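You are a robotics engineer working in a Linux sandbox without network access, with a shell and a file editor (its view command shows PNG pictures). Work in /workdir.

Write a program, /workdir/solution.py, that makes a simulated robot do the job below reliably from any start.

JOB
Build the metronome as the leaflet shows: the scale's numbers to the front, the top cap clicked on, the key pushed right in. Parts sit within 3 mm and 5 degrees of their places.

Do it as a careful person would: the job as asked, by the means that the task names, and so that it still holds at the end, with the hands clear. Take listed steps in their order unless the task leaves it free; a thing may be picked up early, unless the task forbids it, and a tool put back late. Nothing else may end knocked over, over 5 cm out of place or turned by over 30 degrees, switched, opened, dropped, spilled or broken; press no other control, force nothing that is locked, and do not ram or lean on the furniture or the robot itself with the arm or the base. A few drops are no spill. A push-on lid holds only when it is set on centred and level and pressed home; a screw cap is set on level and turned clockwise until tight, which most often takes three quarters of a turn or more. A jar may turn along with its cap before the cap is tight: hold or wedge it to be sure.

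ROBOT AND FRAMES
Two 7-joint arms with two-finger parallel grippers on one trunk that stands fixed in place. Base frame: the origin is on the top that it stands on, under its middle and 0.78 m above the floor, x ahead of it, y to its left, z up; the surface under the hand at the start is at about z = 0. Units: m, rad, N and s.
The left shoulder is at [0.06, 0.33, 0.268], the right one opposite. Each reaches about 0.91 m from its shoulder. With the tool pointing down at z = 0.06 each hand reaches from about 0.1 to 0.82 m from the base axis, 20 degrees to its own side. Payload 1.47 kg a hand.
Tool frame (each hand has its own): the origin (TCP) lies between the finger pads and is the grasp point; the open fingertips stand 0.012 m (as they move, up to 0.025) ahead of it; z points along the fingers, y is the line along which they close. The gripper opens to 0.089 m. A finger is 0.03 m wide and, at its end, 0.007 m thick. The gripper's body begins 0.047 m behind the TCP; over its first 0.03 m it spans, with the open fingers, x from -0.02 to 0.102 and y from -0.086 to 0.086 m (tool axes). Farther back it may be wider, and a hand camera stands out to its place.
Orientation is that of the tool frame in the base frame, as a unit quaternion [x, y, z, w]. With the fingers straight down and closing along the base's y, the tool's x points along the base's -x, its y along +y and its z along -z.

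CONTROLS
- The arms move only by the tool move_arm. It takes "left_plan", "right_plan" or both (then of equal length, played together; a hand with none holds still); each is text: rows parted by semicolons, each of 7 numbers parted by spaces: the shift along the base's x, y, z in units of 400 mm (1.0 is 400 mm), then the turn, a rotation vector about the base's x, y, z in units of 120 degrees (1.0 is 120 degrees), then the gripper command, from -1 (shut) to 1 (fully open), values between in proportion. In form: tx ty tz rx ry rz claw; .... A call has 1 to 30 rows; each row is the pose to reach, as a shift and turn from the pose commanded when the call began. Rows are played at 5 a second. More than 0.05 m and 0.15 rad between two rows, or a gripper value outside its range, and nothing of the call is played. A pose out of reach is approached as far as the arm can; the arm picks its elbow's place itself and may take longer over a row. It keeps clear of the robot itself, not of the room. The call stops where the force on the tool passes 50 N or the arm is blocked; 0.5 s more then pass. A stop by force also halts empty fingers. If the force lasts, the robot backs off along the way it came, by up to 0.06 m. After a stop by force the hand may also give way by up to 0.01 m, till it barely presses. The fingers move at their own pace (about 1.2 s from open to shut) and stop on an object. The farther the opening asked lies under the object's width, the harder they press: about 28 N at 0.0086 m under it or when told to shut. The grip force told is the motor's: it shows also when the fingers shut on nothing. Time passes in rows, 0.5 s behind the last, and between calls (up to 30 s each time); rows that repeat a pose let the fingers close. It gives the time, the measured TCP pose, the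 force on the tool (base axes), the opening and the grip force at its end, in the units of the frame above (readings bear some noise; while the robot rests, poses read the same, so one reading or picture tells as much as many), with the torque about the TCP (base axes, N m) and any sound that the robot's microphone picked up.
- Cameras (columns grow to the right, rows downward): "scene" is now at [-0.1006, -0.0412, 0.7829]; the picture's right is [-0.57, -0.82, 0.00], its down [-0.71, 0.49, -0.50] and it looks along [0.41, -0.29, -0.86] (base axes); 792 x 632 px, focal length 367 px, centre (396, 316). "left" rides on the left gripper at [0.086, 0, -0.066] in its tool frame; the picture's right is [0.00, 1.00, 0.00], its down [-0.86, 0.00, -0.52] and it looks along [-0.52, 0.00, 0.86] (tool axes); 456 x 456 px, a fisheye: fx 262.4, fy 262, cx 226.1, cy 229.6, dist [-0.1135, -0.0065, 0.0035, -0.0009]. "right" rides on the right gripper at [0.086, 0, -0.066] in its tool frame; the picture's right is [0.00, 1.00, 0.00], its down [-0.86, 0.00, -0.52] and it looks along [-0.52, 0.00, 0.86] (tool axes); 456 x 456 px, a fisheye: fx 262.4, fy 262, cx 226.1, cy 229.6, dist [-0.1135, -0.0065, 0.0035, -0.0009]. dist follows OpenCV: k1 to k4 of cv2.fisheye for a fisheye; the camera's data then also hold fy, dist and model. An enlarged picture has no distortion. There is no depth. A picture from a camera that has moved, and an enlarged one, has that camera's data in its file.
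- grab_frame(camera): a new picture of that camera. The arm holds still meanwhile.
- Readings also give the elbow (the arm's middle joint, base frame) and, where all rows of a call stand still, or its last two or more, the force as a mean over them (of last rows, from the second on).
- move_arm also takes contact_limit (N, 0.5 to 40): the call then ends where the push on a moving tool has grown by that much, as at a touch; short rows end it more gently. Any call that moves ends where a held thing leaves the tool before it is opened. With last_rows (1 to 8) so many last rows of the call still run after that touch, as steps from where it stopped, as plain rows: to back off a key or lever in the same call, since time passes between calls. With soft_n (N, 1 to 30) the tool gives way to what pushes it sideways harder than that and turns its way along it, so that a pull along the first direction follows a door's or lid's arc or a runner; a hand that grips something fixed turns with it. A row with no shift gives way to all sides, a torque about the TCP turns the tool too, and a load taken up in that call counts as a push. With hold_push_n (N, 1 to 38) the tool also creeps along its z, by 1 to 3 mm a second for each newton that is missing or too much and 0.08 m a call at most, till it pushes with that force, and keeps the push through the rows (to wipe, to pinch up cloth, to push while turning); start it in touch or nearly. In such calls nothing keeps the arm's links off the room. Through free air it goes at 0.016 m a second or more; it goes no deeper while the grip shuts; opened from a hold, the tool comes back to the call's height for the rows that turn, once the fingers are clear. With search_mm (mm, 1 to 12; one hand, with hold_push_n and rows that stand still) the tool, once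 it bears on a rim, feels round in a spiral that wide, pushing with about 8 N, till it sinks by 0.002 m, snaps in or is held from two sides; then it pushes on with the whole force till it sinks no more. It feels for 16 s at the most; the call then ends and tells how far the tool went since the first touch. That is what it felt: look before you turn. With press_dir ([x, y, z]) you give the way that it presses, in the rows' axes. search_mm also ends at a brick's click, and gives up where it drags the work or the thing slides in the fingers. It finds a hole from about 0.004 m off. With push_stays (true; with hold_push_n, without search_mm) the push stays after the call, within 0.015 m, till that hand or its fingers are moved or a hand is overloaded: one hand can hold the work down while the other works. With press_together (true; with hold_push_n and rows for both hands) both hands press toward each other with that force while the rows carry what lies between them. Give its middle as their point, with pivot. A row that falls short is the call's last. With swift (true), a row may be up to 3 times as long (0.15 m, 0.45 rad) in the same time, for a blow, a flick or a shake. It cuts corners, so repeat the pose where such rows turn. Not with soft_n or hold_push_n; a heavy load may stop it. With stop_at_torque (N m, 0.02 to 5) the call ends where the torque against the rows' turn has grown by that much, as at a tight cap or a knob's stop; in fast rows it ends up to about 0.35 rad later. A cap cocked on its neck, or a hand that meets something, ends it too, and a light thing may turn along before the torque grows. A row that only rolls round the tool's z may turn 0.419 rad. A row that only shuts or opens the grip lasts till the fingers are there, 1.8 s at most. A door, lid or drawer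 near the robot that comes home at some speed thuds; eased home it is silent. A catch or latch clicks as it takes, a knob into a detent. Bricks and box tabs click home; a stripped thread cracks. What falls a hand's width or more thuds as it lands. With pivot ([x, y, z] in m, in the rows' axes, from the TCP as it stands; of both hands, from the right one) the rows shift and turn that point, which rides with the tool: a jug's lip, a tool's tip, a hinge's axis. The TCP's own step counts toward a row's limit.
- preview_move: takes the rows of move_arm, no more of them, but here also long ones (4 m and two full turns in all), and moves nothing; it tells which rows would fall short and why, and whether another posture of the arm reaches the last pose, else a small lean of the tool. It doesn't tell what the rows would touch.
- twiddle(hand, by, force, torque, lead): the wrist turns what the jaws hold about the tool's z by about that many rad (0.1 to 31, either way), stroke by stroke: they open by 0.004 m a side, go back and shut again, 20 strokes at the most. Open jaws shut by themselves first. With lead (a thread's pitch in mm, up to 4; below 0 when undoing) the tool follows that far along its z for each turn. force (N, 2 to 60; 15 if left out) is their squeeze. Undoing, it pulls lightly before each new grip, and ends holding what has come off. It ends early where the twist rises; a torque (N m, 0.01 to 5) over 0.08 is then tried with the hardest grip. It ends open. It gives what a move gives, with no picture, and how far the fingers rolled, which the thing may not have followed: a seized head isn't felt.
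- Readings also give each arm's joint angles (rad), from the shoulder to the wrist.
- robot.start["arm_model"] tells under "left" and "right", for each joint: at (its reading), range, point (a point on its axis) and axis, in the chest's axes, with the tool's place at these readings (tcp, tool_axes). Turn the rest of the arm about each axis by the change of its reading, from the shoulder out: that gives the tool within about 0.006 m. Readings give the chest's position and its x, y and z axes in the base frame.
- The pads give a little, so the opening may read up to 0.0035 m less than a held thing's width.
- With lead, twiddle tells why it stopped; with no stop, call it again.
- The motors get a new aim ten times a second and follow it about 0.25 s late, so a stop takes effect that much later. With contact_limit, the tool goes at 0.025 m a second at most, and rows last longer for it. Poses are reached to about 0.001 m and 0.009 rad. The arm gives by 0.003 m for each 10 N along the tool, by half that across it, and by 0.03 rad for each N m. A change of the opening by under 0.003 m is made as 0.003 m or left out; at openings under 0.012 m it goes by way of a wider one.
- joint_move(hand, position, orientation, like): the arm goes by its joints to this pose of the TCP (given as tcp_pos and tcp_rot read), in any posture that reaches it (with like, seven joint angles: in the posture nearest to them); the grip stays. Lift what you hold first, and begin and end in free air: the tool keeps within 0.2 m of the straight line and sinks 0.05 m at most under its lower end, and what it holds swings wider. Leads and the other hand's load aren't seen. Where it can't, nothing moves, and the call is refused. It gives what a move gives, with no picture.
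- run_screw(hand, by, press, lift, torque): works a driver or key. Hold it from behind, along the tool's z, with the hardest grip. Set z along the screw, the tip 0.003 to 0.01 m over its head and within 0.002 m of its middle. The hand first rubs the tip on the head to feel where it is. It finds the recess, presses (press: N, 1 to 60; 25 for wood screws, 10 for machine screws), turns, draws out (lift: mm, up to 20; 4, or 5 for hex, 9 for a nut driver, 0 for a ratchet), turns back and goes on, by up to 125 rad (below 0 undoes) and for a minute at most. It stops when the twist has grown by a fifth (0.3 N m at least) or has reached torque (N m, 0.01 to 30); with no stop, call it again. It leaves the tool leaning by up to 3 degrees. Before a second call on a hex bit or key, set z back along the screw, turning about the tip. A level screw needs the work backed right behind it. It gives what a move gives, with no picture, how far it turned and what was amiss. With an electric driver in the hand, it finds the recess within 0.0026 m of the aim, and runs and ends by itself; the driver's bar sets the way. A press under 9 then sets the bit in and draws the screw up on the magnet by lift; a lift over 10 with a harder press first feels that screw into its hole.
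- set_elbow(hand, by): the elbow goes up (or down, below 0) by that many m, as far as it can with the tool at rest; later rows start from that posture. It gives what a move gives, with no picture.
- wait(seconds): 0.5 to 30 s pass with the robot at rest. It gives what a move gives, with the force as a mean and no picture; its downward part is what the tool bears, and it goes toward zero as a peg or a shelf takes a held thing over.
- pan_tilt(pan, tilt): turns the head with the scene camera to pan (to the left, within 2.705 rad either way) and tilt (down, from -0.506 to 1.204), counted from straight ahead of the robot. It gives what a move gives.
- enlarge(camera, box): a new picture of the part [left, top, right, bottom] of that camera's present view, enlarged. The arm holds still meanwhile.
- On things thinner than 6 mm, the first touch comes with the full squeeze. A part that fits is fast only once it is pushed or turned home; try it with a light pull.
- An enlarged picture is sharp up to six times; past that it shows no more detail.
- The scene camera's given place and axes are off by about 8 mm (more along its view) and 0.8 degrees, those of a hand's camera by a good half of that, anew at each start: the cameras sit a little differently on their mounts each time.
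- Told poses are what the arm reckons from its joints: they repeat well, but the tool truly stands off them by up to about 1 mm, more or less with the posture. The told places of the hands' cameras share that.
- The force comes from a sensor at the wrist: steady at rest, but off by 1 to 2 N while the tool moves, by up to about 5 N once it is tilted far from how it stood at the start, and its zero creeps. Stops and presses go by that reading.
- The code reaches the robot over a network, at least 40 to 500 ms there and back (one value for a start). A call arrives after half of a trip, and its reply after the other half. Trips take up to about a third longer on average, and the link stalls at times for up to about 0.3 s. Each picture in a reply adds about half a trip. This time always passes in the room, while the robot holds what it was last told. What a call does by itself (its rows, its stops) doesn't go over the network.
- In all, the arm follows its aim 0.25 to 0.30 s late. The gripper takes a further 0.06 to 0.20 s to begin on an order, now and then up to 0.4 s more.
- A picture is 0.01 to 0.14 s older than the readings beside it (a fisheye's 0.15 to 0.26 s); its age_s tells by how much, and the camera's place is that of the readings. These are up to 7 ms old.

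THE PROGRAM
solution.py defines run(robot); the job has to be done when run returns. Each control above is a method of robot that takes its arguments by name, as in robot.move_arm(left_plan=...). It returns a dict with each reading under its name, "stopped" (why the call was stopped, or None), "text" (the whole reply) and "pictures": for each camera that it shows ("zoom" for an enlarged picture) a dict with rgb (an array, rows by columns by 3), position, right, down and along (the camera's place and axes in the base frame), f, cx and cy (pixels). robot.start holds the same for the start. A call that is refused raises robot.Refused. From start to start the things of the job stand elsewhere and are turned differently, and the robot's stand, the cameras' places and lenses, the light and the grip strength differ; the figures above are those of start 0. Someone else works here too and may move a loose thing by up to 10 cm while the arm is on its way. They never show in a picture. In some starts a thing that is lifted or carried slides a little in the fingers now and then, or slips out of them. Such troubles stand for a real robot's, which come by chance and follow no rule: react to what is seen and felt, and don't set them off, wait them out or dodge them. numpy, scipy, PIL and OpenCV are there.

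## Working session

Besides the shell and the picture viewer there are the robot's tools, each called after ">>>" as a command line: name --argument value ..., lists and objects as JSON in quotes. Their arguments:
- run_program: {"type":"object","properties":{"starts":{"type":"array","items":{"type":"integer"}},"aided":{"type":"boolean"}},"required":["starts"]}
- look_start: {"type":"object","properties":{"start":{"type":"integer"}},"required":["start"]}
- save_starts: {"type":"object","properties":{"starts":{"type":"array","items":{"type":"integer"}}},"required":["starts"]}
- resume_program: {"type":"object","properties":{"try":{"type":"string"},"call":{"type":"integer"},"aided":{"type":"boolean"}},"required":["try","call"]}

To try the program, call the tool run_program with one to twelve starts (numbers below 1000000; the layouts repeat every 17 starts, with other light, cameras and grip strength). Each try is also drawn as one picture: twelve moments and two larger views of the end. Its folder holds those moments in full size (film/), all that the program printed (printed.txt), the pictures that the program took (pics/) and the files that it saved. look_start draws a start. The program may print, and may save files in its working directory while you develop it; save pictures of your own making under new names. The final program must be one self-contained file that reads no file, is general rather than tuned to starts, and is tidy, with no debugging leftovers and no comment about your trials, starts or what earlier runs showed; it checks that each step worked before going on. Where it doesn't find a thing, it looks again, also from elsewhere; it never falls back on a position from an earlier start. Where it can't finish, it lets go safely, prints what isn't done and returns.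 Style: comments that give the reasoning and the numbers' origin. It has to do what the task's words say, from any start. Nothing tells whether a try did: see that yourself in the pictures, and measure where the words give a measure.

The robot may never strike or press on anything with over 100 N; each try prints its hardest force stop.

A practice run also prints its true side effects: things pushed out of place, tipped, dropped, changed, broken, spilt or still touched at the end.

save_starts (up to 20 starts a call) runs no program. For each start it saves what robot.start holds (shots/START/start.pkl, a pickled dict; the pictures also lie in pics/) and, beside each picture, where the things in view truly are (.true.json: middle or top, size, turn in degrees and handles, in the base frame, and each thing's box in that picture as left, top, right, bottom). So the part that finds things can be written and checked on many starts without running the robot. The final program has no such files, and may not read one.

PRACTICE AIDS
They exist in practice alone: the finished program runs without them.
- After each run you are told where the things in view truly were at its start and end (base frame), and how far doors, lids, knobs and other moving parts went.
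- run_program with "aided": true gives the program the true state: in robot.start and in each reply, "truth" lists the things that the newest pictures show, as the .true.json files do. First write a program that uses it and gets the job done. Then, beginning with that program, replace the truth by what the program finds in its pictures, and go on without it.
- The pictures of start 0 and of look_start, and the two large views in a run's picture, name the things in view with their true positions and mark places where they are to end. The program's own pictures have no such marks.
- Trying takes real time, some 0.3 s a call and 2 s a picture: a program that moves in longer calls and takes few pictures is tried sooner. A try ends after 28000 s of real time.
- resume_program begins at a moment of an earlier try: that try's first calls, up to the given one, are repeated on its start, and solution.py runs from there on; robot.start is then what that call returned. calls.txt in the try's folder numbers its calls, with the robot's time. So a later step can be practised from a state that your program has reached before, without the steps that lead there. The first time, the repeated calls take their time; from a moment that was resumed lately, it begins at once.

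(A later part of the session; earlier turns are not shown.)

```bash
cd /workdir && cat src/d_parts.py src/g_bench.py
```

```text
# The kit's measures, in mm, come from calibrated close-ups of the parts. Each
# part's frame has its origin under its middle (the key's on its axis) and is
# turned as in the finished metronome: x to the back, y to the left, z up. The
# board's frame is the plinth's, on top of the mat.

def plinth_shape():
    shape = Shape(3.0).block((-59.8, 59.8), (-59.8, 59.8), (0, 15.9))
    for y in (-1, 1):
        shape.ring((14, 16 * y, 30), 1.7).barrel((14, 16 * y, 16), (14, 16 * y, 28), 3)
        for x in (-1, 1):
            shape.loop(rectangle((39 * x, 45 * x), (39 * y, 45 * y), 21))
            shape.screen((39 * x, 45 * x), (39 * y, 45 * y), (16, 21))
    for x in (-83.5, 83.5):                 # the mat's borders beside the plinth
        shape.line((x, -110, 0), (x, 110, 0))
    return shape


def movement_shape():
    shape = Shape().block((-26, 26), (-24, 24), (0, 13.9))
    shape.block((-10, 6), (-24, 24), (14, 27.9)).block((-10, 6), (-12.9, 12.9), (28, 39.9))
    shape.loop(rectangle((-4.5, 0.4), (-9.6, 9.6), 40))
    shape.ring((16, -16, 13.9), 3.5).ring((16, 16, 13.9), 3.5)
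    shape.ring((-18, 0, 39.7), 6).ring((-18, 0, 39.7), 2.6)
    return shape.barrel((-18, 0, 14), (-18, 0, 39.5), 6)


def scale_shape():
    return Shape().block((-1.9, 1.9), (-8.9, 8.9), (0.1, 149.9), with_foot=True)


def rod_shape():
    shape = Shape(1.0).barrel((0, 0, 0), (0, 0, 85), 2.2).barrel((0, 0, 89), (0, 0, 153), 2.2)
    shape.barrel((0, 0, 85), (0, 0, 89), 5).ring((0, 0, 85.1), 5).ring((0, 0, 89), 5)
    return shape.ring((0, 0, 155), 1).ring((0, 0, 2), 2.2)


def weight_shape():
    shape = Shape().barrel((0, 0, 0), (0, 0, 16), 10.5)
    return shape.ring((0, 0, 16), 10.45).ring((0, 0, 15.9), 2.9).ring((0, 0, 0), 10.45)


def case_shape():
    foot, top = rectangle((-54, 54), (-54, 54), 0), rectangle((-37.3, 11.3), (-24, 24), 184)
    shape = Shape(4.0).frustum(foot, top, with_foot=True)
    shape.loop(rectangle((-31.3, 5.3), (-18.1, 18.1), 184))
    shape.loop([(-50.8, 42.2, 36), (-50.8, -42.2, 36), (-38.1, -19.3, 176), (-38.1, 19.3, 176)])
    return shape.loop([(-11, -49.2, 30), (3, -49.2, 30), (3, -51.4, 16), (-11, -51.4, 16)])


def cap_shape():
    shape = Shape().block((-26, 26), (-25.7, 25.7), (3.6, 10.2), with_foot=True)
    shape.screen((-17, 17), (-17, 17), (0, 3.6))
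    return shape.ring((0, 0, 24.5), 8.7).barrel((0, 0, 20), (0, 0, 24.5), 8.7)


def key_shape():
    shape = Shape().block((-1.8, 1.8), (-36, -19), (-11.8, 11.8), with_foot=True)
    return shape.barrel((0, -19, 0), (0, 34, 0), 2.5).line((-1, 36, 0), (1, 36, 0))


def fittings_shape():
    """What is fixed on the board besides the plinth: the parts' holders."""
    shape = Shape().screen((35.5, 58.5), (118, 150), (0, 18))
    shape.barrel((41, 204, 0), (41, 204, 31), 11)
    for x in (-54.3, -41.7):
        for y in (-295.5, -267.5):
            shape.screen((x - 3, x + 3), (y - 3, y + 3), (0, 15))
    return shape


def surroundings_shape():
    """Where the hand may not go, in the board's frame."""
    # The leaflet leans back from just behind the board.
    shape = Shape().solid(rectangle((90, 300), (-215, 215), -8) + rectangle((90, 300), (-215, 215), 48)
                          + rectangle((280, 300), (-215, 215), 305))
    # Other gear stands behind the board, under a shelf.
    shape.screen((125, 500), (-700, 700), (-8, 125)).screen((235, 500), (-700, 700), (-8, 800))
    # A lamp's shade hangs over the board's left end.
    return shape.barrel((131, 320, 295), (131, 320, 460), 78)


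def hand_shape(opening):
    """What the gripper hides of a picture, in the tool's frame."""
    shape = Shape().screen((-30, 30), (-70, 70), (-100, -43))
    half, tip = opening / 2 / MM, finger_reach(opening) / MM
    for side in (-1, 1):
        inner = side * (half - 0.8)
        shape.screen((-16, 16), (inner, side * (half + 8)), (tip - 20, tip + 1))
        shape.screen((-16, 16), (inner, side * (half + 14)), (tip - 45, tip - 6))
        shape.screen((-16, 16), (inner, side * (half + 40)), (-50, tip - 36))
    return shape


@lru_cache(maxsize=64)
def hand_skin(opening):
    """Points on the hand's surface, in the tool's frame, for keeping it clear."""
    half, tip = opening / 2 / MM, finger_reach(opening) / MM
    boxes = [((-26, 26), (-60, 60), (-80, -47), 7),         # body
             ((-37, 37), (-63, 63), (-150, -80), 8),
             ((-58, -33), (-18, 18), (-125, -75), 8),       # cable socket
             ((70, 103), (-17, 17), (-86, -48), 7),         # camera
             ((37, 80), (-6, 6), (-120, -75), 8)]           # its bracket
    for side in (-1, 1):
        boxes += [((-15, 15), (side * half, side * (half + 7)), (tip - 11, tip), 4),
                  ((-15, 15), (side * half, side * (half + 12)), (tip - 36, tip - 11), 5),
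                  ((-16, 16), (side * half, side * (half + 24)), (tip - 55, tip - 36), 7),
                  ((-16, 16), (side * half, side * (half + 43)), (-77, tip - 55), 7)]
    points = [[(42 * np.cos(angle), 42 * np.sin(angle), z)  # wrist
               for angle in np.arange(0, 360, 20) * DEG for z in range(-290, -150, 15)]]
    for *spans, spacing in boxes:
        axes = [np.linspace(a, b, int(np.ceil(abs(b - a) / spacing)) + 1) for a, b in spans]
        grid = np.stack(np.meshgrid(*axes), axis=-1).reshape(-1, 3)
        points.append(grid[(grid[:, :, None] == np.array(spans)).any(axis=(1, 2))])
    return np.vstack(points) * MM


class Grip:
    """A way to hold a part: the tool's pose in its frame, and the width there.

    The fingertips reach to the point tips, with their middle aside of it by
    slide along the tool's x. They open by spare more than the width, and enough
    for a thin part to lean. Lengths in mm, angles in degrees.
    """

    def __init__(self, tips, width, yaw, lean, slide, spare):
        self.width = width * MM
        self.opening = max(width + spare, 22) * MM
        self.pose = (hand_pose(np.array(tips) * MM, yaw * DEG, lean * DEG)
                     @ shift(x=slide * MM, z=-finger_reach(self.width)))


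def grips_at(tips, width, yaws, leans=(0,), slides=(0,), spare=8):
    return [Grip(tips, width, yaw, lean, slide, spare)
            for lean in leans for slide in slides for yaw in yaws]


def spins(count):
    return [turn(z=2 * np.pi * index / count) for index in range(count)]


class Part:
    """One part of the kit and what is known of where it is. Lengths in mm.

    base: the part that it goes on; seat: its place in that part's frame.
    way, depth: the direction in which it goes in, and how far from the mouth.
    nose: its point that meets the mouth first; hovers: how far off it is lined up.
    grips: the ways to hold it, the surest first.
    play: how its pose may differ from the seat (three shifts, three turns).
    twins: the turns that leave it looking the same.
    holder: its place on the board, if it comes in a holder.
    sides: the two yaws from which it is checked.
    """

    def __init__(self, name, shape, base=None, seat=(0, 0, 0), depth=0, grips=(),
                 hovers=((0, 0, 10),), way=(0, 0, -1), nose=(0, 0, 0),
                 play=(1.5, 1.5, 0.3, 0.2, 0.2, 1), twins=1, holder=None, sides=(120, -120)):
        self.name, self.shape, self.base = name, shape, base
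        self.seat = shift(*np.array(seat) * MM)
        self.way, self.depth = np.array(way), depth * MM
        self.nose, self.hovers = np.array(nose) * MM, np.array(hovers) * MM
        self.grips, self.play, self.twins, self.sides = grips, play, spins(twins), sides
        self.holder = holder and shift(*np.array(holder) * MM)
        self.middle = (shape.corners.min(axis=0) + shape.corners.max(axis=0)) / 2
        self.size = np.ptp(shape.corners, axis=0).max()
        self.pose = None
        self.fitted = base is None

    def goal(self, short=0.0):
        """Its pose when it is that far short of its seat."""
        return self.base.pose @ self.seat @ shift(*-short * self.way)

    def corners(self):
        return apply(self.pose, self.shape.corners)

    def left_to_go(self):
        return (self.nose - apply(inv(self.goal()) @ self.pose, self.nose)) @ self.way


def make_kit():
    """The parts in the leaflet's order."""
    plinth = Part("plinth", plinth_shape())
    movement = Part(
        "movement", movement_shape(), plinth, seat=(-2, 0, 16), depth=14, nose=(16, 0, 0),
        grips=grips_at((-2, 0, 9), 48, (0, 180), (-6, 6, -15, 15, -25, 25))
        + grips_at((-9, 0, 20), 30, (-90, 90), (0, -6, -12, 12))
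        + grips_at((-2, 0, 31), 26, (0, 180), (0, -6, 6), (0, -7, 7))
        + grips_at((0, 0, 6), 52, (-90, 90), (0, -6, -12, 12), (0, -9, 9)))
    scale = Part(
        "scale", scale_shape(), movement, seat=(-2, 0, 28), depth=12, holder=(47, 134, 0),
        play=(1.5, 1.5, 0.3, 2, 2, 2),
        grips=grips_at((0, 0, 112), 4, (-90, 90), spare=28) + grips_at((0, 0, 125), 18, (0,), slides=(9,)))
    rod = Part(
        "rod", rod_shape(), movement, seat=(-18, 0, 14), depth=26, holder=(41, 204, 0),
        play=(1.5, 1.5, 0.3, 2, 2, 0), twins=24, hovers=[(0, 22, 10)],
        grips=grips_at((0, 0, 114), 4.5, (0,), slides=(-7,)))
    weight = Part(
        "weight", weight_shape(), rod, seat=(0, 0, 89), depth=66, twins=24,
        hovers=[(0, 80, 25), (0, 0, 25)],
        grips=grips_at((0, 0, 8), 21, (0,), (0, 8, 16), (-7,))
        + grips_at((0, 0, 10), 21, (0,), (0, -15, 15, -30, 30), (0, -7, 7))
        + grips_at((0, 0, 9.5), 21, (0,), spare=3))
    case = Part(
        "case", case_shape(), plinth, seat=(0, 0, 16), depth=178, play=(2, 2, 0.3, 0.2, 0.2, 2),
        grips=grips_at((-7, 0, 163), 55, (0, 180), (0, -10, 10)))
    cap = Part(
        "cap", cap_shape(), case, seat=(-13, 0, 181), depth=3, twins=2, hovers=[(0, 0, 25)],
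        grips=grips_at((0, 0, 13), 18, range(-180, 180, 15))
        + grips_at((0, 0, 17), 18, range(-180, 180, 15), (-20, 20)))
    key = Part(
        "key", key_shape(), movement, seat=(-2, -44, 22.5), depth=16, holder=(-48, -291, 14),
        way=(0, 1, 0), nose=(0, 36, 0), hovers=[(0, -40, 0)], play=(1.5, 3, 0.5, 1, 5, 2),
        sides=(-130, -70), grips=grips_at((0, -25, 1), 4, (90,), (45,)))
    return [plinth, movement, scale, rod, weight, case, cap, key]


BOARD_TOP = 8 * MM


# --------------------------------------------------------------------- bench

CLEAR = 10 * MM         # kept from all things on the way: rows cut corners by a few mm
TIGHT = 2 * MM          # the least room that the hand is lowered into: twice its error


class Bench:
    """What stands where: for keeping the hand clear and telling what hides what."""

    def __init__(self, robot):
        self.shoulder = np.add(robot.start["chest position"],
                               robot.start["arm_model"]["right"]["point"][0])
        # The arm keeps its hand 80 mm from the axis of the column that it stands on.
        self.column = Shape().barrel((0, 0, -270), (0, 0, 50), 80)
        self.kit = make_kit()
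        self.fittings, self.surroundings = fittings_shape(), surroundings_shape()
        self.board = None

    def __getitem__(self, name):
        return next(part for part in self.kit if part.name == name)

    def things(self, *without):
        return [(self.fittings, self.board)] + [(part.shape, part.pose) for part in self.kit
                                                if part.pose is not None and part not in without]

    def gap(self, points, enough, *without):
        """How far the points are from the nearest thing, up to enough."""
        for shape, pose in [(self.surroundings, self.board), (self.column, shift(*self.shoulder)),
                            *self.things(*without)]:
            enough = shape.gap(apply(inv(pose), points), enough)
        return enough

    def rest_yaw(self, tool):
        """The yaw at which the wrist is unwound there: the camera faces away from the shoulder."""
        outward = place_of(tool) - self.shoulder
        return 0.8 * np.arctan2(outward[1], outward[0])

    def winding(self, tool):
        return wrap(yaw_of(tool) - self.rest_yaw(tool))

    def spare_reach(self, tool):
        """By how much the arm could fold further at this pose.

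        The wrist joint lies 0.247 m behind the TCP and 0.076 m aside, toward the
        shoulder. The elbow's stop keeps it 0.134 m from there.
        """
        shoulder = apply(inv(tool), self.shoulder)
        return np.hypot(norm(shoulder[:2]) - 0.076, shoulder[2] + 0.247) - 0.134

    def room_for(self, part, grip, pose):
        """The open hand's clearance at the part, were it there, and on its way up."""
        tool, gap = pose @ grip.pose, CLEAR
        skin = apply(tool, hand_skin(grip.opening))
        if self.spare_reach(tool) < 8 * MM or skin[:, 2].min() < BOARD_TOP + TIGHT:
            return 0.0
        for rise in (0, 0.015, 0.03, 0.05):
            if gap > TIGHT:
                gap = self.gap(skin + (0, 0, rise), gap, part)
        return gap

    def takes(self, part, pose, grips):
        """Yields the ways to take the part at pose: their worth, the grip and the twin pose."""
        for grip in grips:
            for twin in part.twins:
                room = self.room_for(part, grip, pose @ twin)
                if room > TIGHT:
                    # Room counts most, then a sure grip, then an unwound wrist.
                    yield (min(room, 6 * MM) / MM - np.log1p(part.grips.index(grip))
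                           - abs(self.winding(pose @ twin @ grip.pose)) / 2, grip, pose @ twin)

    def grips_for(self, part, pose):
        return [grip for grip in part.grips if self.room_for(part, grip, pose) > TIGHT]

    def free_places(self, part):
        """Poses on the mat where the part could stand well apart, the nearest first."""
        places = [self.board @ shift(x, y) for x in (-0.04, -0.01, 0.02) for y in np.arange(-0.3, 0.31, 0.04)]
        for place in sorted(places, key=lambda place: norm(place_of(place) - place_of(part.pose))):
            for spin in spins(12):
                if self.gap(apply(place @ spin, part.shape.points()), 2 * CLEAR, part) > 1.5 * CLEAR:
                    yield place @ spin

    def plan(self, part):
        """The part's next move: to its seat (None), or to a place where it can be taken for that."""
        takes = sorted(self.takes(part, part.pose, part.grips), key=lambda take: -take[0])
        for_seat = self.grips_for(part, part.goal())
        for _, grip, pose in takes:
            if grip in for_seat:
                return grip, pose, None
        for place in self.free_places(part) if takes else ():
            if any(worth > 4 for worth, _, _ in self.takes(part, place, for_seat)):
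                for _, grip, pose in takes[:3]:
                    if self.room_for(part, grip, place) > 2 * TIGHT:
                        return grip, pose, place
        raise Trouble("the hand can't get at the %s" % part.name)


class Hand:
    """The working hand: goes round things, and keeps track of what it holds."""

    def __init__(self, robot, bench):
        self.arm, self.bench = Arm(robot, "right"), bench
        self.part = None        # the part in the fingers
        self.width = None       # the opening on it
        self.taken = None       # its pose in the tool's frame as it was taken
        self.hold = None        # and as it was last seen

    def route(self, goal):
        """Rows that lead round or over things to goal, no higher than they must."""
        bench, start = self.bench, self.arm.aim
        swing = bench.rest_yaw(goal) + bench.winding(goal) - self.arm.wound_yaw()
        if self.part:
            skin = np.vstack([hand_skin(self.width), apply(self.hold, self.part.shape.points())])
        else:
            skin = np.vstack([hand_skin(self.arm.opening), hand_skin(self.arm.asked)])

        def gap(pose):
            points = apply(pose, skin)
            return bench.gap(points, min(CLEAR, points[:, 2].min() - BOARD_TOP), self.part)

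        ends, known = [(end[:2, 3], gap(end)) for end in (start, goal)], {}

        def clear(pose):
            """Close to an end of the way, it may be as tight as it is there."""
            least = min(there + norm(pose[:2, 3] - place) / 4 for place, there in ends)
            return bench.spare_reach(pose) > 2 * MM and gap(pose) > min(least, CLEAR) - 1.5 * MM

        def passable(first, last, by):
            key = (first.tobytes(), last.tobytes())
            if key not in known:
                poses = rows_between(first, last, 0.012, by)
                known[key] = all(map(clear, poses[::-5] + poses))
            return known[key]

        def legs(stop, out, back):
            first, last = at_height(start, out), at_height(goal, back)
            if stop is None:
                return [(start, first, 0), (first, last, swing), (last, goal, 0)]
            corners = [start, first] + [moved_to(end, (*stop, height)) for end, height in (
                (start, out), (start, max(out, back)), (goal, max(out, back)), (goal, back))]
            corners += [last, goal]
            return list(zip(corners, corners[1:], (0, 0, 0, swing, 0, 0, 0)))

        def cost(way):
            """Height counts double: a part that slips should not fall far."""
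            return len(way) * 0.01 + sum(norm((a - b)[:3, 3] * (1, 1, 2)) for a, b, _ in way)

        # The wrist turns on the way or, where there is no room for that, at a stop.
        stops = [None, start[:2, 3], goal[:2, 3]] + [
            apply(bench.board, (-0.03, y, 0))[:2] for y in np.arange(-0.3, 0.31, 0.1)]
        heights = [end[2, 3] + rise for end in (start, goal)
                   for rise in (0, 0.015, 0.03, 0.06, 0.1, 0.15, 0.22, 0.3)]
        for way in sorted((legs(stop, out, back) for stop in stops
                           for out in heights for back in heights), key=cost):
            if all(passable(*leg) for leg in way[-1:] + way):
                return [pose for first, last, by in way if by or not np.allclose(first, last)
                        for pose in rows_between(first, last, 0.025, by) + [last]]
        raise Trouble("there is no clear way for the hand")

    def play(self, poses, **options):
        """Plays rows; returns whether they all ran. Raises if the part is lost."""
        stopped = self.arm.play(poses, **options)
        note("stop", stopped) if stopped else None
        if self.part:
            self.part.pose = self.arm.pose @ self.hold
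            if "left the tool" in (stopped or "") or self.arm.opening < self.width / 2:
                name, self.part = self.part.name, None
                raise Trouble("the %s slipped out of the fingers" % name)
        return not stopped

    def travel(self, goal):
        if not self.play(self.route(goal) + [goal]):
            raise Trouble("the arm was stopped on its way")

    def slide(self, goal, step=0.012, rest=0, **options):
        """Goes straight to goal; returns whether it got there."""
        return self.play(rows_between(self.arm.aim, goal, step) + [goal] * rest, **options)

    def slide_by(self, way, step=0.012, rest=0, **options):
        return self.slide(shift(*way) @ self.arm.aim, step, rest, **options)

    def close_on(self, part, width):
        self.arm.grip(0.0)
        note("opening", self.arm.opening / MM, "force", self.arm.force)
        # The pads give by up to 3.5 mm.
        if not max(width - 4 * MM, width / 3) < self.arm.opening < width + 3 * MM:
            raise Trouble("the fingers shut to %.1f mm on the %s" % (self.arm.opening / MM, part.name))
        self.part, self.width = part, self.arm.opening
        self.taken = self.hold = inv(self.arm.pose) @ part.pose

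    def open(self, opening):
        self.part = None
        self.arm.grip(opening)


class Backstop:
    """The left hand, which keeps the loose plinth from sliding away from the key."""

    def __init__(self, robot):
        self.arm, self.trail, self.touch = Arm(robot, "left"), [], None

    def park(self):
        """Out of the right arm's way, passing in front of the lamp."""
        for place in ((0.24, self.arm.aim[1, 3], 0.46), (0.28, 0.5, 0.46)):
            self.arm.move(moved_to(self.arm.aim, place))

    def set_against(self, plinth):
        # Rolled by 35 degrees, the hand clears the case, and the shut fingers meet
        # the plinth's side with an edge half way up it.
        near = (plinth @ shift(0, 0.078, 0.008) @ turn(x=-35 * DEG) @ hand_pose((0, 0, 0), np.pi)
                @ shift(z=-finger_reach(0)))
        self.arm.set_opening(0)
        for pose in (moved_to(self.arm.aim, (0.24, 0.1, 0.3)), shift(-0.05, 0.03, 0.1) @ near, near):
            self.trail.append(self.arm.aim)
            if self.arm.move(pose, 0.025, rest=2):
                raise Trouble("the left arm was stopped on its way")
        self.trail.append(near)
        self.way = -plinth[:3, 1]
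        if not self.arm.move(shift(*0.02 * self.way) @ near, 0.7 * MM, contact_limit=2.5):
            raise Trouble("the left hand found no plinth")
        self.touch = place_of(self.arm.pose)
        note("backstop", inv(near) @ self.arm.pose, self.arm.force)

    def hold_ground(self, reply):
        """Makes up for what the arm has given under the push."""
        self.arm.read(reply)
        given = (self.touch - place_of(self.arm.pose)) @ self.way
        if abs(given) > 0.3 * MM:
            self.arm.move(shift(*given * self.way) @ self.arm.aim)

    def withdraw(self):
        self.touch = None
        while self.trail:
            self.arm.move(self.trail.pop(), 0.025, rest=1)
```

```bash
cd /workdir && cat src/e_vision.py src/f_camera.py src/h_eyes.py
```

```text
# -------------------------------------------------------------------- vision

def camera_pose(picture):
    pose = shift(*picture["position"])
    axes = np.array([picture["right"], picture["down"], picture["along"]]).T
    pose[:3, :3] = Rotation.from_matrix(axes).as_matrix()
    return pose


def sample(image, pixels):
    pixels = pixels.astype(np.float32)
    return cv2.remap(image, pixels[..., 0], pixels[..., 1], cv2.INTER_LINEAR,
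                     borderMode=cv2.BORDER_REPLICATE)


class View:
    """An enlarged picture, with the tool's pose and the camera's mount on it."""

    def __init__(self, picture, tool, mount, opening):
        self.rgb, self.focal = picture["rgb"], picture["f"]
        self.centre = np.array([picture["cx"], picture["cy"]]) - 0.5
        self.tool, self.mount = tool, mount
        self.hand = (hand_shape(opening), tool)
        # The root brings edges in the shade up to those in the light.
        self.image = cv2.GaussianBlur(np.sqrt((self.rgb.astype(np.float32) + 4) / 259), (0, 0), 0.8)

    @property
    def camera(self):
        return self.tool @ self.mount

    def project(self, points):
        local = apply(inv(self.camera), points)
        return self.focal * local[..., :2] / np.maximum(local[..., 2:], 1e-6) + self.centre

    def shows(self, points, screens=()):
        pixels = self.project(points)
        shown = ((pixels > 4) & (pixels < np.array(self.rgb.shape[1::-1]) - 5)).all(axis=1)
        for shape, pose in [self.hand, *screens]:
            back = inv(pose)
            shown[shown] = ~shape.hides(apply(back, points[shown]), place_of(back @ self.camera))
        return shown

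    def edges(self, shape, pose, screens=()):
        """The shape's edge points that this picture would show."""
        edges = shape.outline(place_of(inv(pose) @ self.camera))
        return edges[self.shows(apply(pose, edges[:, :3]), screens)]

    def match(self, shape, pose, reach, screens=()):
        """Seeks an edge in the picture within reach of each seen edge point."""
        edges = self.edges(shape, pose, screens)
        return Matches(self, edges, pose, reach) if len(edges) > 3 else None


class Matches:
    """For edge points of a shape, the lines in a picture that they belong on."""

    def __init__(self, view, edges, pose, reach):
        self.view, self.points = view, edges[:, :3]
        pixels = view.project(apply(pose, self.points))
        along = unit(view.project(apply(pose, self.points + 0.1 * MM * edges[:, 3:])) - pixels)
        self.normals = along[:, ::-1] * (1, -1)
        depth = apply(inv(view.camera) @ pose, self.points)[:, 2]
        self.pixel = depth / view.focal                 # a pixel's size at each point
        span = np.maximum(reach / self.pixel, 2.0)[:, None]
        steps = np.arange(-np.ceil(span.max()) - 2, np.ceil(span.max()) + 3)
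        across = pixels[:, None] + steps[None, :, None] * self.normals[:, None]
        # Averaging along the edge takes out the grain.
        strips = [sample(view.image, across + side * along[:, None])
                  for side in np.linspace(-3, 3, 5)]
        slope = norm(np.gradient(np.mean(strips, axis=0), axis=1), axis=2)
        before, here, after = slope[:, :-2], slope[:, 1:-1], slope[:, 2:]
        steps = steps[1:-1]
        peaks = (here >= before) & (here > after) & (np.abs(steps) <= span)
        best = (peaks * here * np.exp(-(steps / span) ** 2)).argmax(axis=1)
        pick = np.arange(len(best)), best
        bend = np.maximum(2 * here[pick] - before[pick] - after[pick], 1e-9)
        offset = steps[best] + np.clip((after[pick] - before[pick]) / (2 * bend), -0.5, 0.5)
        self.targets = pixels + offset[:, None] * self.normals
        # An edge counts as far as it stands out from the grain and runs the right way.
        strength = (peaks * here)[pick] ** 2
        lengthwise = (norm(strips[-1] - strips[0], axis=2)[:, 1:-1][pick] / 6) ** 2
        self.trust = strength / (strength + 8 * lengthwise + 0.008 ** 2)

    def misses(self, pose):
        """How far each point lies off its line, in m at the thing."""
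        pixels = self.view.project(apply(pose, self.points))
        return ((pixels - self.targets) * self.normals).sum(axis=1) * self.pixel


def fit(arrange, spreads, start, reaches=(3, 2, 1.2, 0.8, 0.8)):
    """Finds the numbers that lay shapes on the edges in pictures.

    arrange(numbers) gives a list of (view, shape, pose, screens). spreads tells
    how far from zero each number is expected, and reaches how far edges are
    sought in each round, in mm; start is the first guess, in spreads. Returns the
    numbers and the share of the edge points that lie on an edge in the end.
    """
    scaled = start

    def misses(scaled):
        return np.concatenate([found.misses(item[2]) for found, item
                               in zip(matches, arrange(scaled * spreads)) if found])

    for reach in reaches:
        matches = [view.match(shape, pose, reach * MM, screens)
                   for view, shape, pose, screens in arrange(scaled * spreads)]
        if not any(matches):
            return scaled * spreads, 0.0
        trust = np.concatenate([found.trust for found in matches if found])
        # An edge is known to half a pixel, and its bevel adds a fifth of a mm.
        noise = np.hypot(np.concatenate([found.pixel for found in matches if found]) / 2, 0.2 * MM)
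        miss = misses(scaled)
        slopes = np.stack([(misses(scaled + step) - miss) / 0.01
                           for step in 0.01 * np.eye(len(scaled))], axis=1)
        change = np.zeros(len(scaled))
        for _ in range(4):
            scale = np.maximum(noise, reach * MM / 3)
            weights = trust / (1 + ((miss + slopes @ change) / scale) ** 2)
            # Neighbours on an edge err alike: about ten count as one.
            weighted = slopes.T * weights / (10 * scale ** 2)
            change = -np.linalg.solve(weighted @ slopes + np.eye(len(scaled)),
                                      weighted @ miss + scaled)
        scaled = scaled + change
    return scaled * spreads, np.mean(trust * np.exp(-(misses(scaled) / (2.5 * noise)) ** 2))


def directions(image):
    """For each pixel, which way an edge runs there and how clearly.

    A direction is given by its doubled angle, which is the same for light on
    dark and dark on light.
    """
    dy, dx = np.gradient(image, axis=(0, 1))
    doubled = np.dstack([(dy * dy - dx * dx).sum(axis=2), (-2 * dx * dy).sum(axis=2)])
    return doubled / ((dx * dx + dy * dy).sum(axis=2, keepdims=True) + 0.02 ** 2)


def doubled(tangents):
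    angle = 2 * np.arctan2(tangents[..., 1], tangents[..., 0])
    return np.stack([np.cos(angle), np.sin(angle)], axis=-1)


def guesses(view, shape, pose, spreads, screens, about, count):
    """The likeliest of many random changes to a pose, in spreads."""
    edges = view.edges(shape, pose, screens)
    if not count or not len(edges):
        return []
    edges = edges[::len(edges) // 200 + 1]
    changes = np.random.default_rng(0).normal(0, 1.3, (4000, 6))
    turns = Rotation.from_rotvec((changes * spreads)[:, 3:]).as_matrix()

    def project(points):
        points = apply(inv(about) @ pose, points) @ turns.transpose(0, 2, 1)
        return view.project(apply(about, points + (changes * spreads)[:, None, :3]))

    pixels = project(edges[:, :3])
    tangents = project(edges[:, :3] + MM * edges[:, 3:]) - pixels
    blur = max(MM * view.focal / norm(place_of(about) - place_of(view.camera)), 1.0)
    field = sample(cv2.GaussianBlur(directions(view.image), (0, 0), blur), pixels)
    chosen = []
    for index in np.argsort(-(field * doubled(tangents)).sum(axis=(1, 2))):
        if all(np.abs(pixels[index] - pixels[other]).max() > 3 * blur for other in chosen):
            chosen.append(index)
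            if len(chosen) == count:
                break
    return list(changes[chosen])


def fit_pose(views, shape, pose, spreads, screens=(), about=None, tries=0):
    """Refines a pose, from itself and from so many tries further off.

    spreads are three shifts (mm) and three turns (degrees) in the frame about, by
    default the shape's own. Returns the pose and its share of edges found.
    """
    about = pose if about is None else about
    within = inv(about) @ pose
    spreads = np.array(spreads) * np.repeat([MM, DEG], 3)

    def arrange(six):
        return [(view, shape, about @ nudge(six) @ within, screens) for view in views]

    starts = [np.zeros(6)] + guesses(views[0], shape, pose, spreads, screens, about, tries)
    numbers, share = max((fit(arrange, spreads, start) for start in starts),
                         key=lambda result: result[1])
    return about @ nudge(numbers) @ within, share


def sweep(view, shape, middle, half_size, yaws, count):
    """The likeliest poses of an upright shape in a level area around middle.

    The picture is laid flat at each height where the shape has level edges.
    There the edges look the same wherever the shape stands, so that one
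    correlation tries all places.
    """
    cell = max(1.2 * norm(place_of(view.camera) - middle) / view.focal, 0.7 * MM)
    margin = int(norm(shape.points()[:, :2], axis=1).max() / cell) + 3
    xs, ys = (np.arange(-int(half / cell) - margin, int(half / cell) + margin + 1) * cell
              for half in half_size)
    grid = np.stack(np.meshgrid(xs, ys, 0.0), axis=-1).reshape(-1, 3) + middle
    fields = {}

    def field(height):
        if height not in fields:
            pixels = view.project(grid + (0, 0, height)).reshape(len(ys), len(xs), 2)
            inside = ((pixels > 1) & (pixels < np.array(view.rgb.shape[1::-1]) - 2)).all(axis=2)
            fields[height] = directions(sample(view.image, pixels)) * inside[..., None]
        return fields[height]

    found = []
    for yaw in yaws:
        edges = shape.outline(apply(turn(z=-yaw), place_of(view.camera) - middle))
        edges = edges[np.abs(edges[:, 5]) < 0.01]
        cells = np.round(apply(turn(z=yaw), edges[:, :3])[:, :2] / cell).astype(int) + margin
        angles = doubled(apply(turn(z=yaw), edges[:, 3:]))
        heights = edges[:, 2].round(3)
        score = 0
        for height in np.unique(heights):
            on = heights == height
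            stamp = np.zeros((2 * margin + 1, 2 * margin + 1, 2), np.float32)
            np.add.at(stamp, (cells[on, 1], cells[on, 0]), angles[on])
            score = score + cv2.matchTemplate(field(height), stamp, cv2.TM_CCORR) / len(edges)
        score = cv2.GaussianBlur(score, (0, 0), 0.7)
        rows, columns = np.nonzero(score == cv2.dilate(score, np.ones((9, 9))))
        for index in np.argsort(-score[rows, columns])[:count]:
            row, column = rows[index], columns[index]
            place = middle + np.array([xs[column + margin], ys[row + margin], 0])
            found.append((score[row, column], shift(*place) @ turn(z=yaw)))
    poses = []
    for _, pose in sorted(found, key=lambda item: -item[0]):
        if all(norm(place_of(pose) - place_of(other)) > 4 * MM
               or abs(wrap(yaw_of(pose) - yaw_of(other))) > 20 * DEG for other in poses):
            poses.append(pose)
            if len(poses) == count:
                break
    return poses


class Camera:
    """The camera on a hand."""

    def __init__(self, robot, arm):
        self.robot, self.arm = robot, arm
        self.lens = robot.start["pictures"][arm.side]
        self.told_mount = inv(arm.pose) @ camera_pose(self.lens)
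        self.mount = self.told_mount

    def look(self, points, margin=0.0):
        """An enlarged picture that holds the points, with a margin round them."""
        lens = self.lens
        local = apply(inv(self.arm.pose @ self.mount), points)
        angle = np.minimum(np.arccos(unit(local)[:, 2]), 1.1)
        radius = angle * np.polyval([*lens["dist"][::-1], 1], angle ** 2)
        pixels = lens["f"] * radius[:, None] * unit(local[:, :2]) + (lens["cx"], lens["cy"])
        size = np.array(lens["rgb"].shape[1::-1])
        extra = lens["f"] * margin / norm(local, axis=1).mean()
        low, high = pixels.min(axis=0) - extra, pixels.max(axis=0) + extra
        # No smaller than a sixth, past which nothing is gained, and off the fisheye's rim.
        middle = np.clip((low + high) / 2, size / 7, size * 6 / 7)
        low = np.maximum(np.minimum(low, middle - size / 12), size / 20)
        high = np.minimum(np.maximum(high, middle + size / 12), size * 19 / 20)
        box = [int(round(number)) for number in (*low, *high)]
        picture = self.robot.enlarge(camera=self.arm.side, box=box)["pictures"]["zoom"]
        # The picture's data give the tool's pose more finely than the readings do.
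        tool = camera_pose(picture) @ inv(self.told_mount)
        return View(picture, tool, self.mount, self.arm.opening)

    def calibrate(self, sightings, points):
        """Finds the mount with which all sightings of one fixed thing agree.

        Each sighting is a view and the pose at which it showed the thing.
        Returns the thing's true pose and the worst view's miss in pixels.
        """
        targets = [view.project(apply(pose, points)) for view, pose in sightings]
        first, mount = sightings[0][1], self.mount
        level = shift(first[0, 3], first[1, 3], BOARD_TOP) @ turn(z=yaw_of(first))
        # The mount's stated error; the thing is level on the board as far as the arm is true.
        spreads = np.array([4 * MM] * 3 + [0.5 * DEG] * 3 + [20 * MM, 20 * MM, 0.4 * MM]
                           + [0.15 * DEG, 0.15 * DEG, 3 * DEG])

        def misses(scaled):
            numbers, parts = scaled * spreads, []
            for (view, _), target in zip(sightings, targets):
                view.mount = self.mount = mount @ nudge(numbers[:6])
                parts.append(view.project(apply(level @ nudge(numbers[6:]), points)) - target)
            return np.array(parts)

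        scaled = least_squares(lambda scaled: np.r_[misses(scaled).ravel(), scaled],
                               np.zeros(12), loss="soft_l1").x
        return level @ nudge((scaled * spreads)[6:]), norm(misses(scaled), axis=2).mean(axis=1).max()


# ---------------------------------------------------------------------- eyes

SEEN = 0.5              # true fits find over half of their edges, chance ones fewer
GLIMPSED = 0.3          # enough where a part is known to be, though partly hidden
STANDING = (4, 4, 0.5, 0.3, 0.3, 5)     # spreads for a part that stands on the mat
IN_HAND = (2, 1, 2, 0.7, 3, 1)          # and for one in the fingers, in the tool's axes


def best(results):
    return max(results, key=lambda result: result[1], default=(None, 0.0))


class Eyes:
    """Takes the camera round, and keeps the parts' poses on the bench up to date."""

    def __init__(self, robot, bench, hand):
        self.bench, self.hand, self.arm = bench, hand, hand.arm
        self.camera = Camera(robot, self.arm)

    def fly(self, place, yaw, lean=0):
        """A move high over the bench, for as long as nothing is known of it."""
        goal = hand_pose(place, yaw * DEG, lean * DEG)
        rows = rows_between(self.arm.aim, goal, swing=yaw * DEG - self.arm.wound_yaw())
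        if self.arm.play(rows + [goal] * 2):
            raise Trouble("the arm was stopped on its way")

    def calibrate(self):
        plinth = self.bench["plinth"]

        def sight(view, middle, half_size, yaws):
            return best(fit_pose([view], plinth.shape, pose, (5, 5, 5, 0.5, 0.5, 2))
                        for pose in sweep(view, plinth.shape, middle, half_size, yaws, 3))

        self.fly((0.2, -0.65, 0.33), -130)
        self.fly((0.29, -0.33, 0.33), -90, 20)
        view = self.camera.look([(0.1, -0.58, 0), (0.45, -0.08, 0)])
        first, share = sight(view, np.array([0.28, -0.33, BOARD_TOP]), (0.12, 0.2), np.arange(-20, 21, 4) * DEG)
        sightings, shares = [(view, first)], [share]
        for yaw, lean in ((110, 20), (90, -10), (30, 0), (-60, -10), (-150, 0)):
            place = (*first[:2, 3], 0.25) - 0.1 * hand_pose((0, 0, 0), yaw * DEG, lean * DEG)[:3, 2] * (1, 1, 0)
            self.fly(place, yaw, lean)
            view = self.camera.look(apply(first, plinth.shape.corners), 0.03)
            pose, share = sight(view, place_of(first), (0.03, 0.03), [yaw_of(first)])
            sightings.append((view, pose))
            shares.append(share)
        board, miss = self.camera.calibrate(sightings, np.array(rectangle((-60, 60), (-60, 60), 14)) * MM)
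        note("board", board, "miss", miss, np.array(shares) * 100)
        self.bench.board = plinth.pose = board

    def look_at(self, point, distance, half_size, yaw=-90, slant=0):
        """Takes the empty hand to where it sees the point, from about that side."""
        self.arm.set_opening(FULL_OPENING)
        skin = hand_skin(FULL_OPENING)
        for change in (0, 20, -20, 45, -45, 90, -90, 135, -135, 180):
            for lean in (18 - slant, 18 - slant / 2, 5, -10):
                pose = hand_pose((0, 0, 0), (yaw + change) * DEG, lean * DEG)
                # Past the fingers, the view is free round a line 18 degrees off the tool's axis.
                seen = place_of(self.camera.mount) + apply(turn(y=-18 * DEG), (0, 0, distance))
                pose = moved_to(pose, point - apply(pose, seen))
                if (self.bench.spare_reach(pose) > 0.02 and abs(self.bench.winding(pose)) < 150 * DEG
                        and self.bench.gap(apply(pose, skin), 3 * CLEAR) > 2 * CLEAR):
                    self.hand.travel(pose)
                    return self.camera.look([point], half_size)
        raise Trouble("there is no place to look from")

    def search(self, view, part, middle, half_size):
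        """The part's likeliest pose on the mat round middle, and its share of edges found."""
        yaws = np.arange(0, 360 / len(part.twins), 8) * DEG
        poses = sweep(view, part.shape, np.r_[middle[:2], BOARD_TOP], half_size, yaws, 8)
        # What seems to stand within another thing is a part of that.
        return best(fit_pose([view], part.shape, pose, STANDING) for pose in poses
                    if self.bench.gap(apply(pose, part.shape.points()), CLEAR, part) > -3 * MM)

    def find(self, parts):
        """Looks over the board, from one place after another, till the parts are found."""
        for part in parts:
            part.pose = None
        for y, distance, yaw in ((-0.2, 0.48, -90), (0.2, 0.38, -90), (0.12, 0.3, 90), (0.28, 0.3, 90),
                                 (0, 0.45, 0), (-0.15, 0.42, 90), (-0.3, 0.42, 0)):
            lost = [part for part in parts if part.pose is None]
            if not lost:
                return
            middle = apply(self.bench.board, (-0.02, y, 0))
            view = self.look_at(middle, distance, 0.45 * distance, yaw)
            for part in sorted(lost, key=lambda part: -part.size):
                pose, share = self.search(view, part, middle, (0.14, 0.4 * distance))
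                note("find", part.name, pose is not None and inv(self.bench.board) @ pose, share)
                if share > SEEN:
                    part.pose = pose
        for part in parts:
            if part.pose is None:
                raise Trouble("the %s is not to be seen" % part.name)

    def survey(self):
        for part in self.bench.kit:
            if part.holder is not None:
                part.pose = self.bench.board @ part.holder
        self.find([part for part in self.bench.kit if part.pose is None])

    def see(self, part):
        """Measures a part from where the hand is."""
        view = self.camera.look(part.corners(), 0.015)
        pose, share = fit_pose([view], part.shape, part.pose, STANDING if part.holder is None else part.play,
                               self.bench.things(part), tries=3)
        note("see", part.name, inv(part.pose) @ pose, share)
        if share < 0.4:
            raise Trouble("the %s is not where it was" % part.name)
        part.pose = pose

    def see_held(self, views):
        """Measures how the part lies in the fingers: it may have slid."""
        hand, part, tool = self.hand, self.hand.part, views[0].tool
        pose, share = fit_pose(views, part.shape, tool @ hand.taken, IN_HAND, self.bench.things(part),
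                               tool @ shift(z=0.012), tries=3)
        note("held", part.name, inv(tool @ hand.taken) @ pose, share)
        part.pose, hand.hold = pose, inv(tool) @ pose

    def line_up(self, part):
        """Holds the part off its seat and measures both in the same pictures."""
        hand, views = self.hand, []
        seen = self.bench["plinth"] if part.name == "key" else part.base
        for hover in part.hovers:
            hand.travel(part.goal(part.depth) @ shift(*hover) @ inv(hand.hold))
            mouth = apply(part.goal(part.depth), part.nose)
            views += [self.camera.look([*part.corners(), *seen.corners()], 0.008),
                      self.camera.look([mouth, apply(part.pose, part.nose)], 0.03)]
        self.see_held(views[-2:])
        pose, share = fit_pose(views, seen.shape, seen.pose, np.divide(seen.play, 2), self.bench.things(seen), tries=2)
        note("base", seen.name, inv(seen.pose) @ pose, share)
        if part.name != "case":
            part.base.pose = pose @ inv(seen.pose) @ part.base.pose
            seen.pose = pose

    def inspect(self, part, others):
        """Measures a part on its seat, and others near it, from two sides."""
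        size = max(thing.size for thing in (part, *others))
        views = [self.look_at(apply(part.pose, part.middle), 0.19 + size / 2, 0.02 + 0.6 * size, yaw, 40)
                 for yaw in sorted(part.sides, key=lambda yaw: abs(yaw * DEG - self.arm.wound_yaw()))]
        for thing in (*others, part):
            pose, share = fit_pose(views, thing.shape, thing.pose, thing.play, self.bench.things(thing), tries=4)
            note("check", thing.name, inv(self.bench.board) @ pose, share)
            if share > GLIMPSED:
                thing.pose = pose
        pose, share = fit_pose(views, part.shape, part.pose, np.add(part.play, (1, 1, 3, 2, 2, 0)), self.bench.things(part), tries=4)
        note("loose", part.name, inv(part.goal()) @ pose, share)
        return share
```

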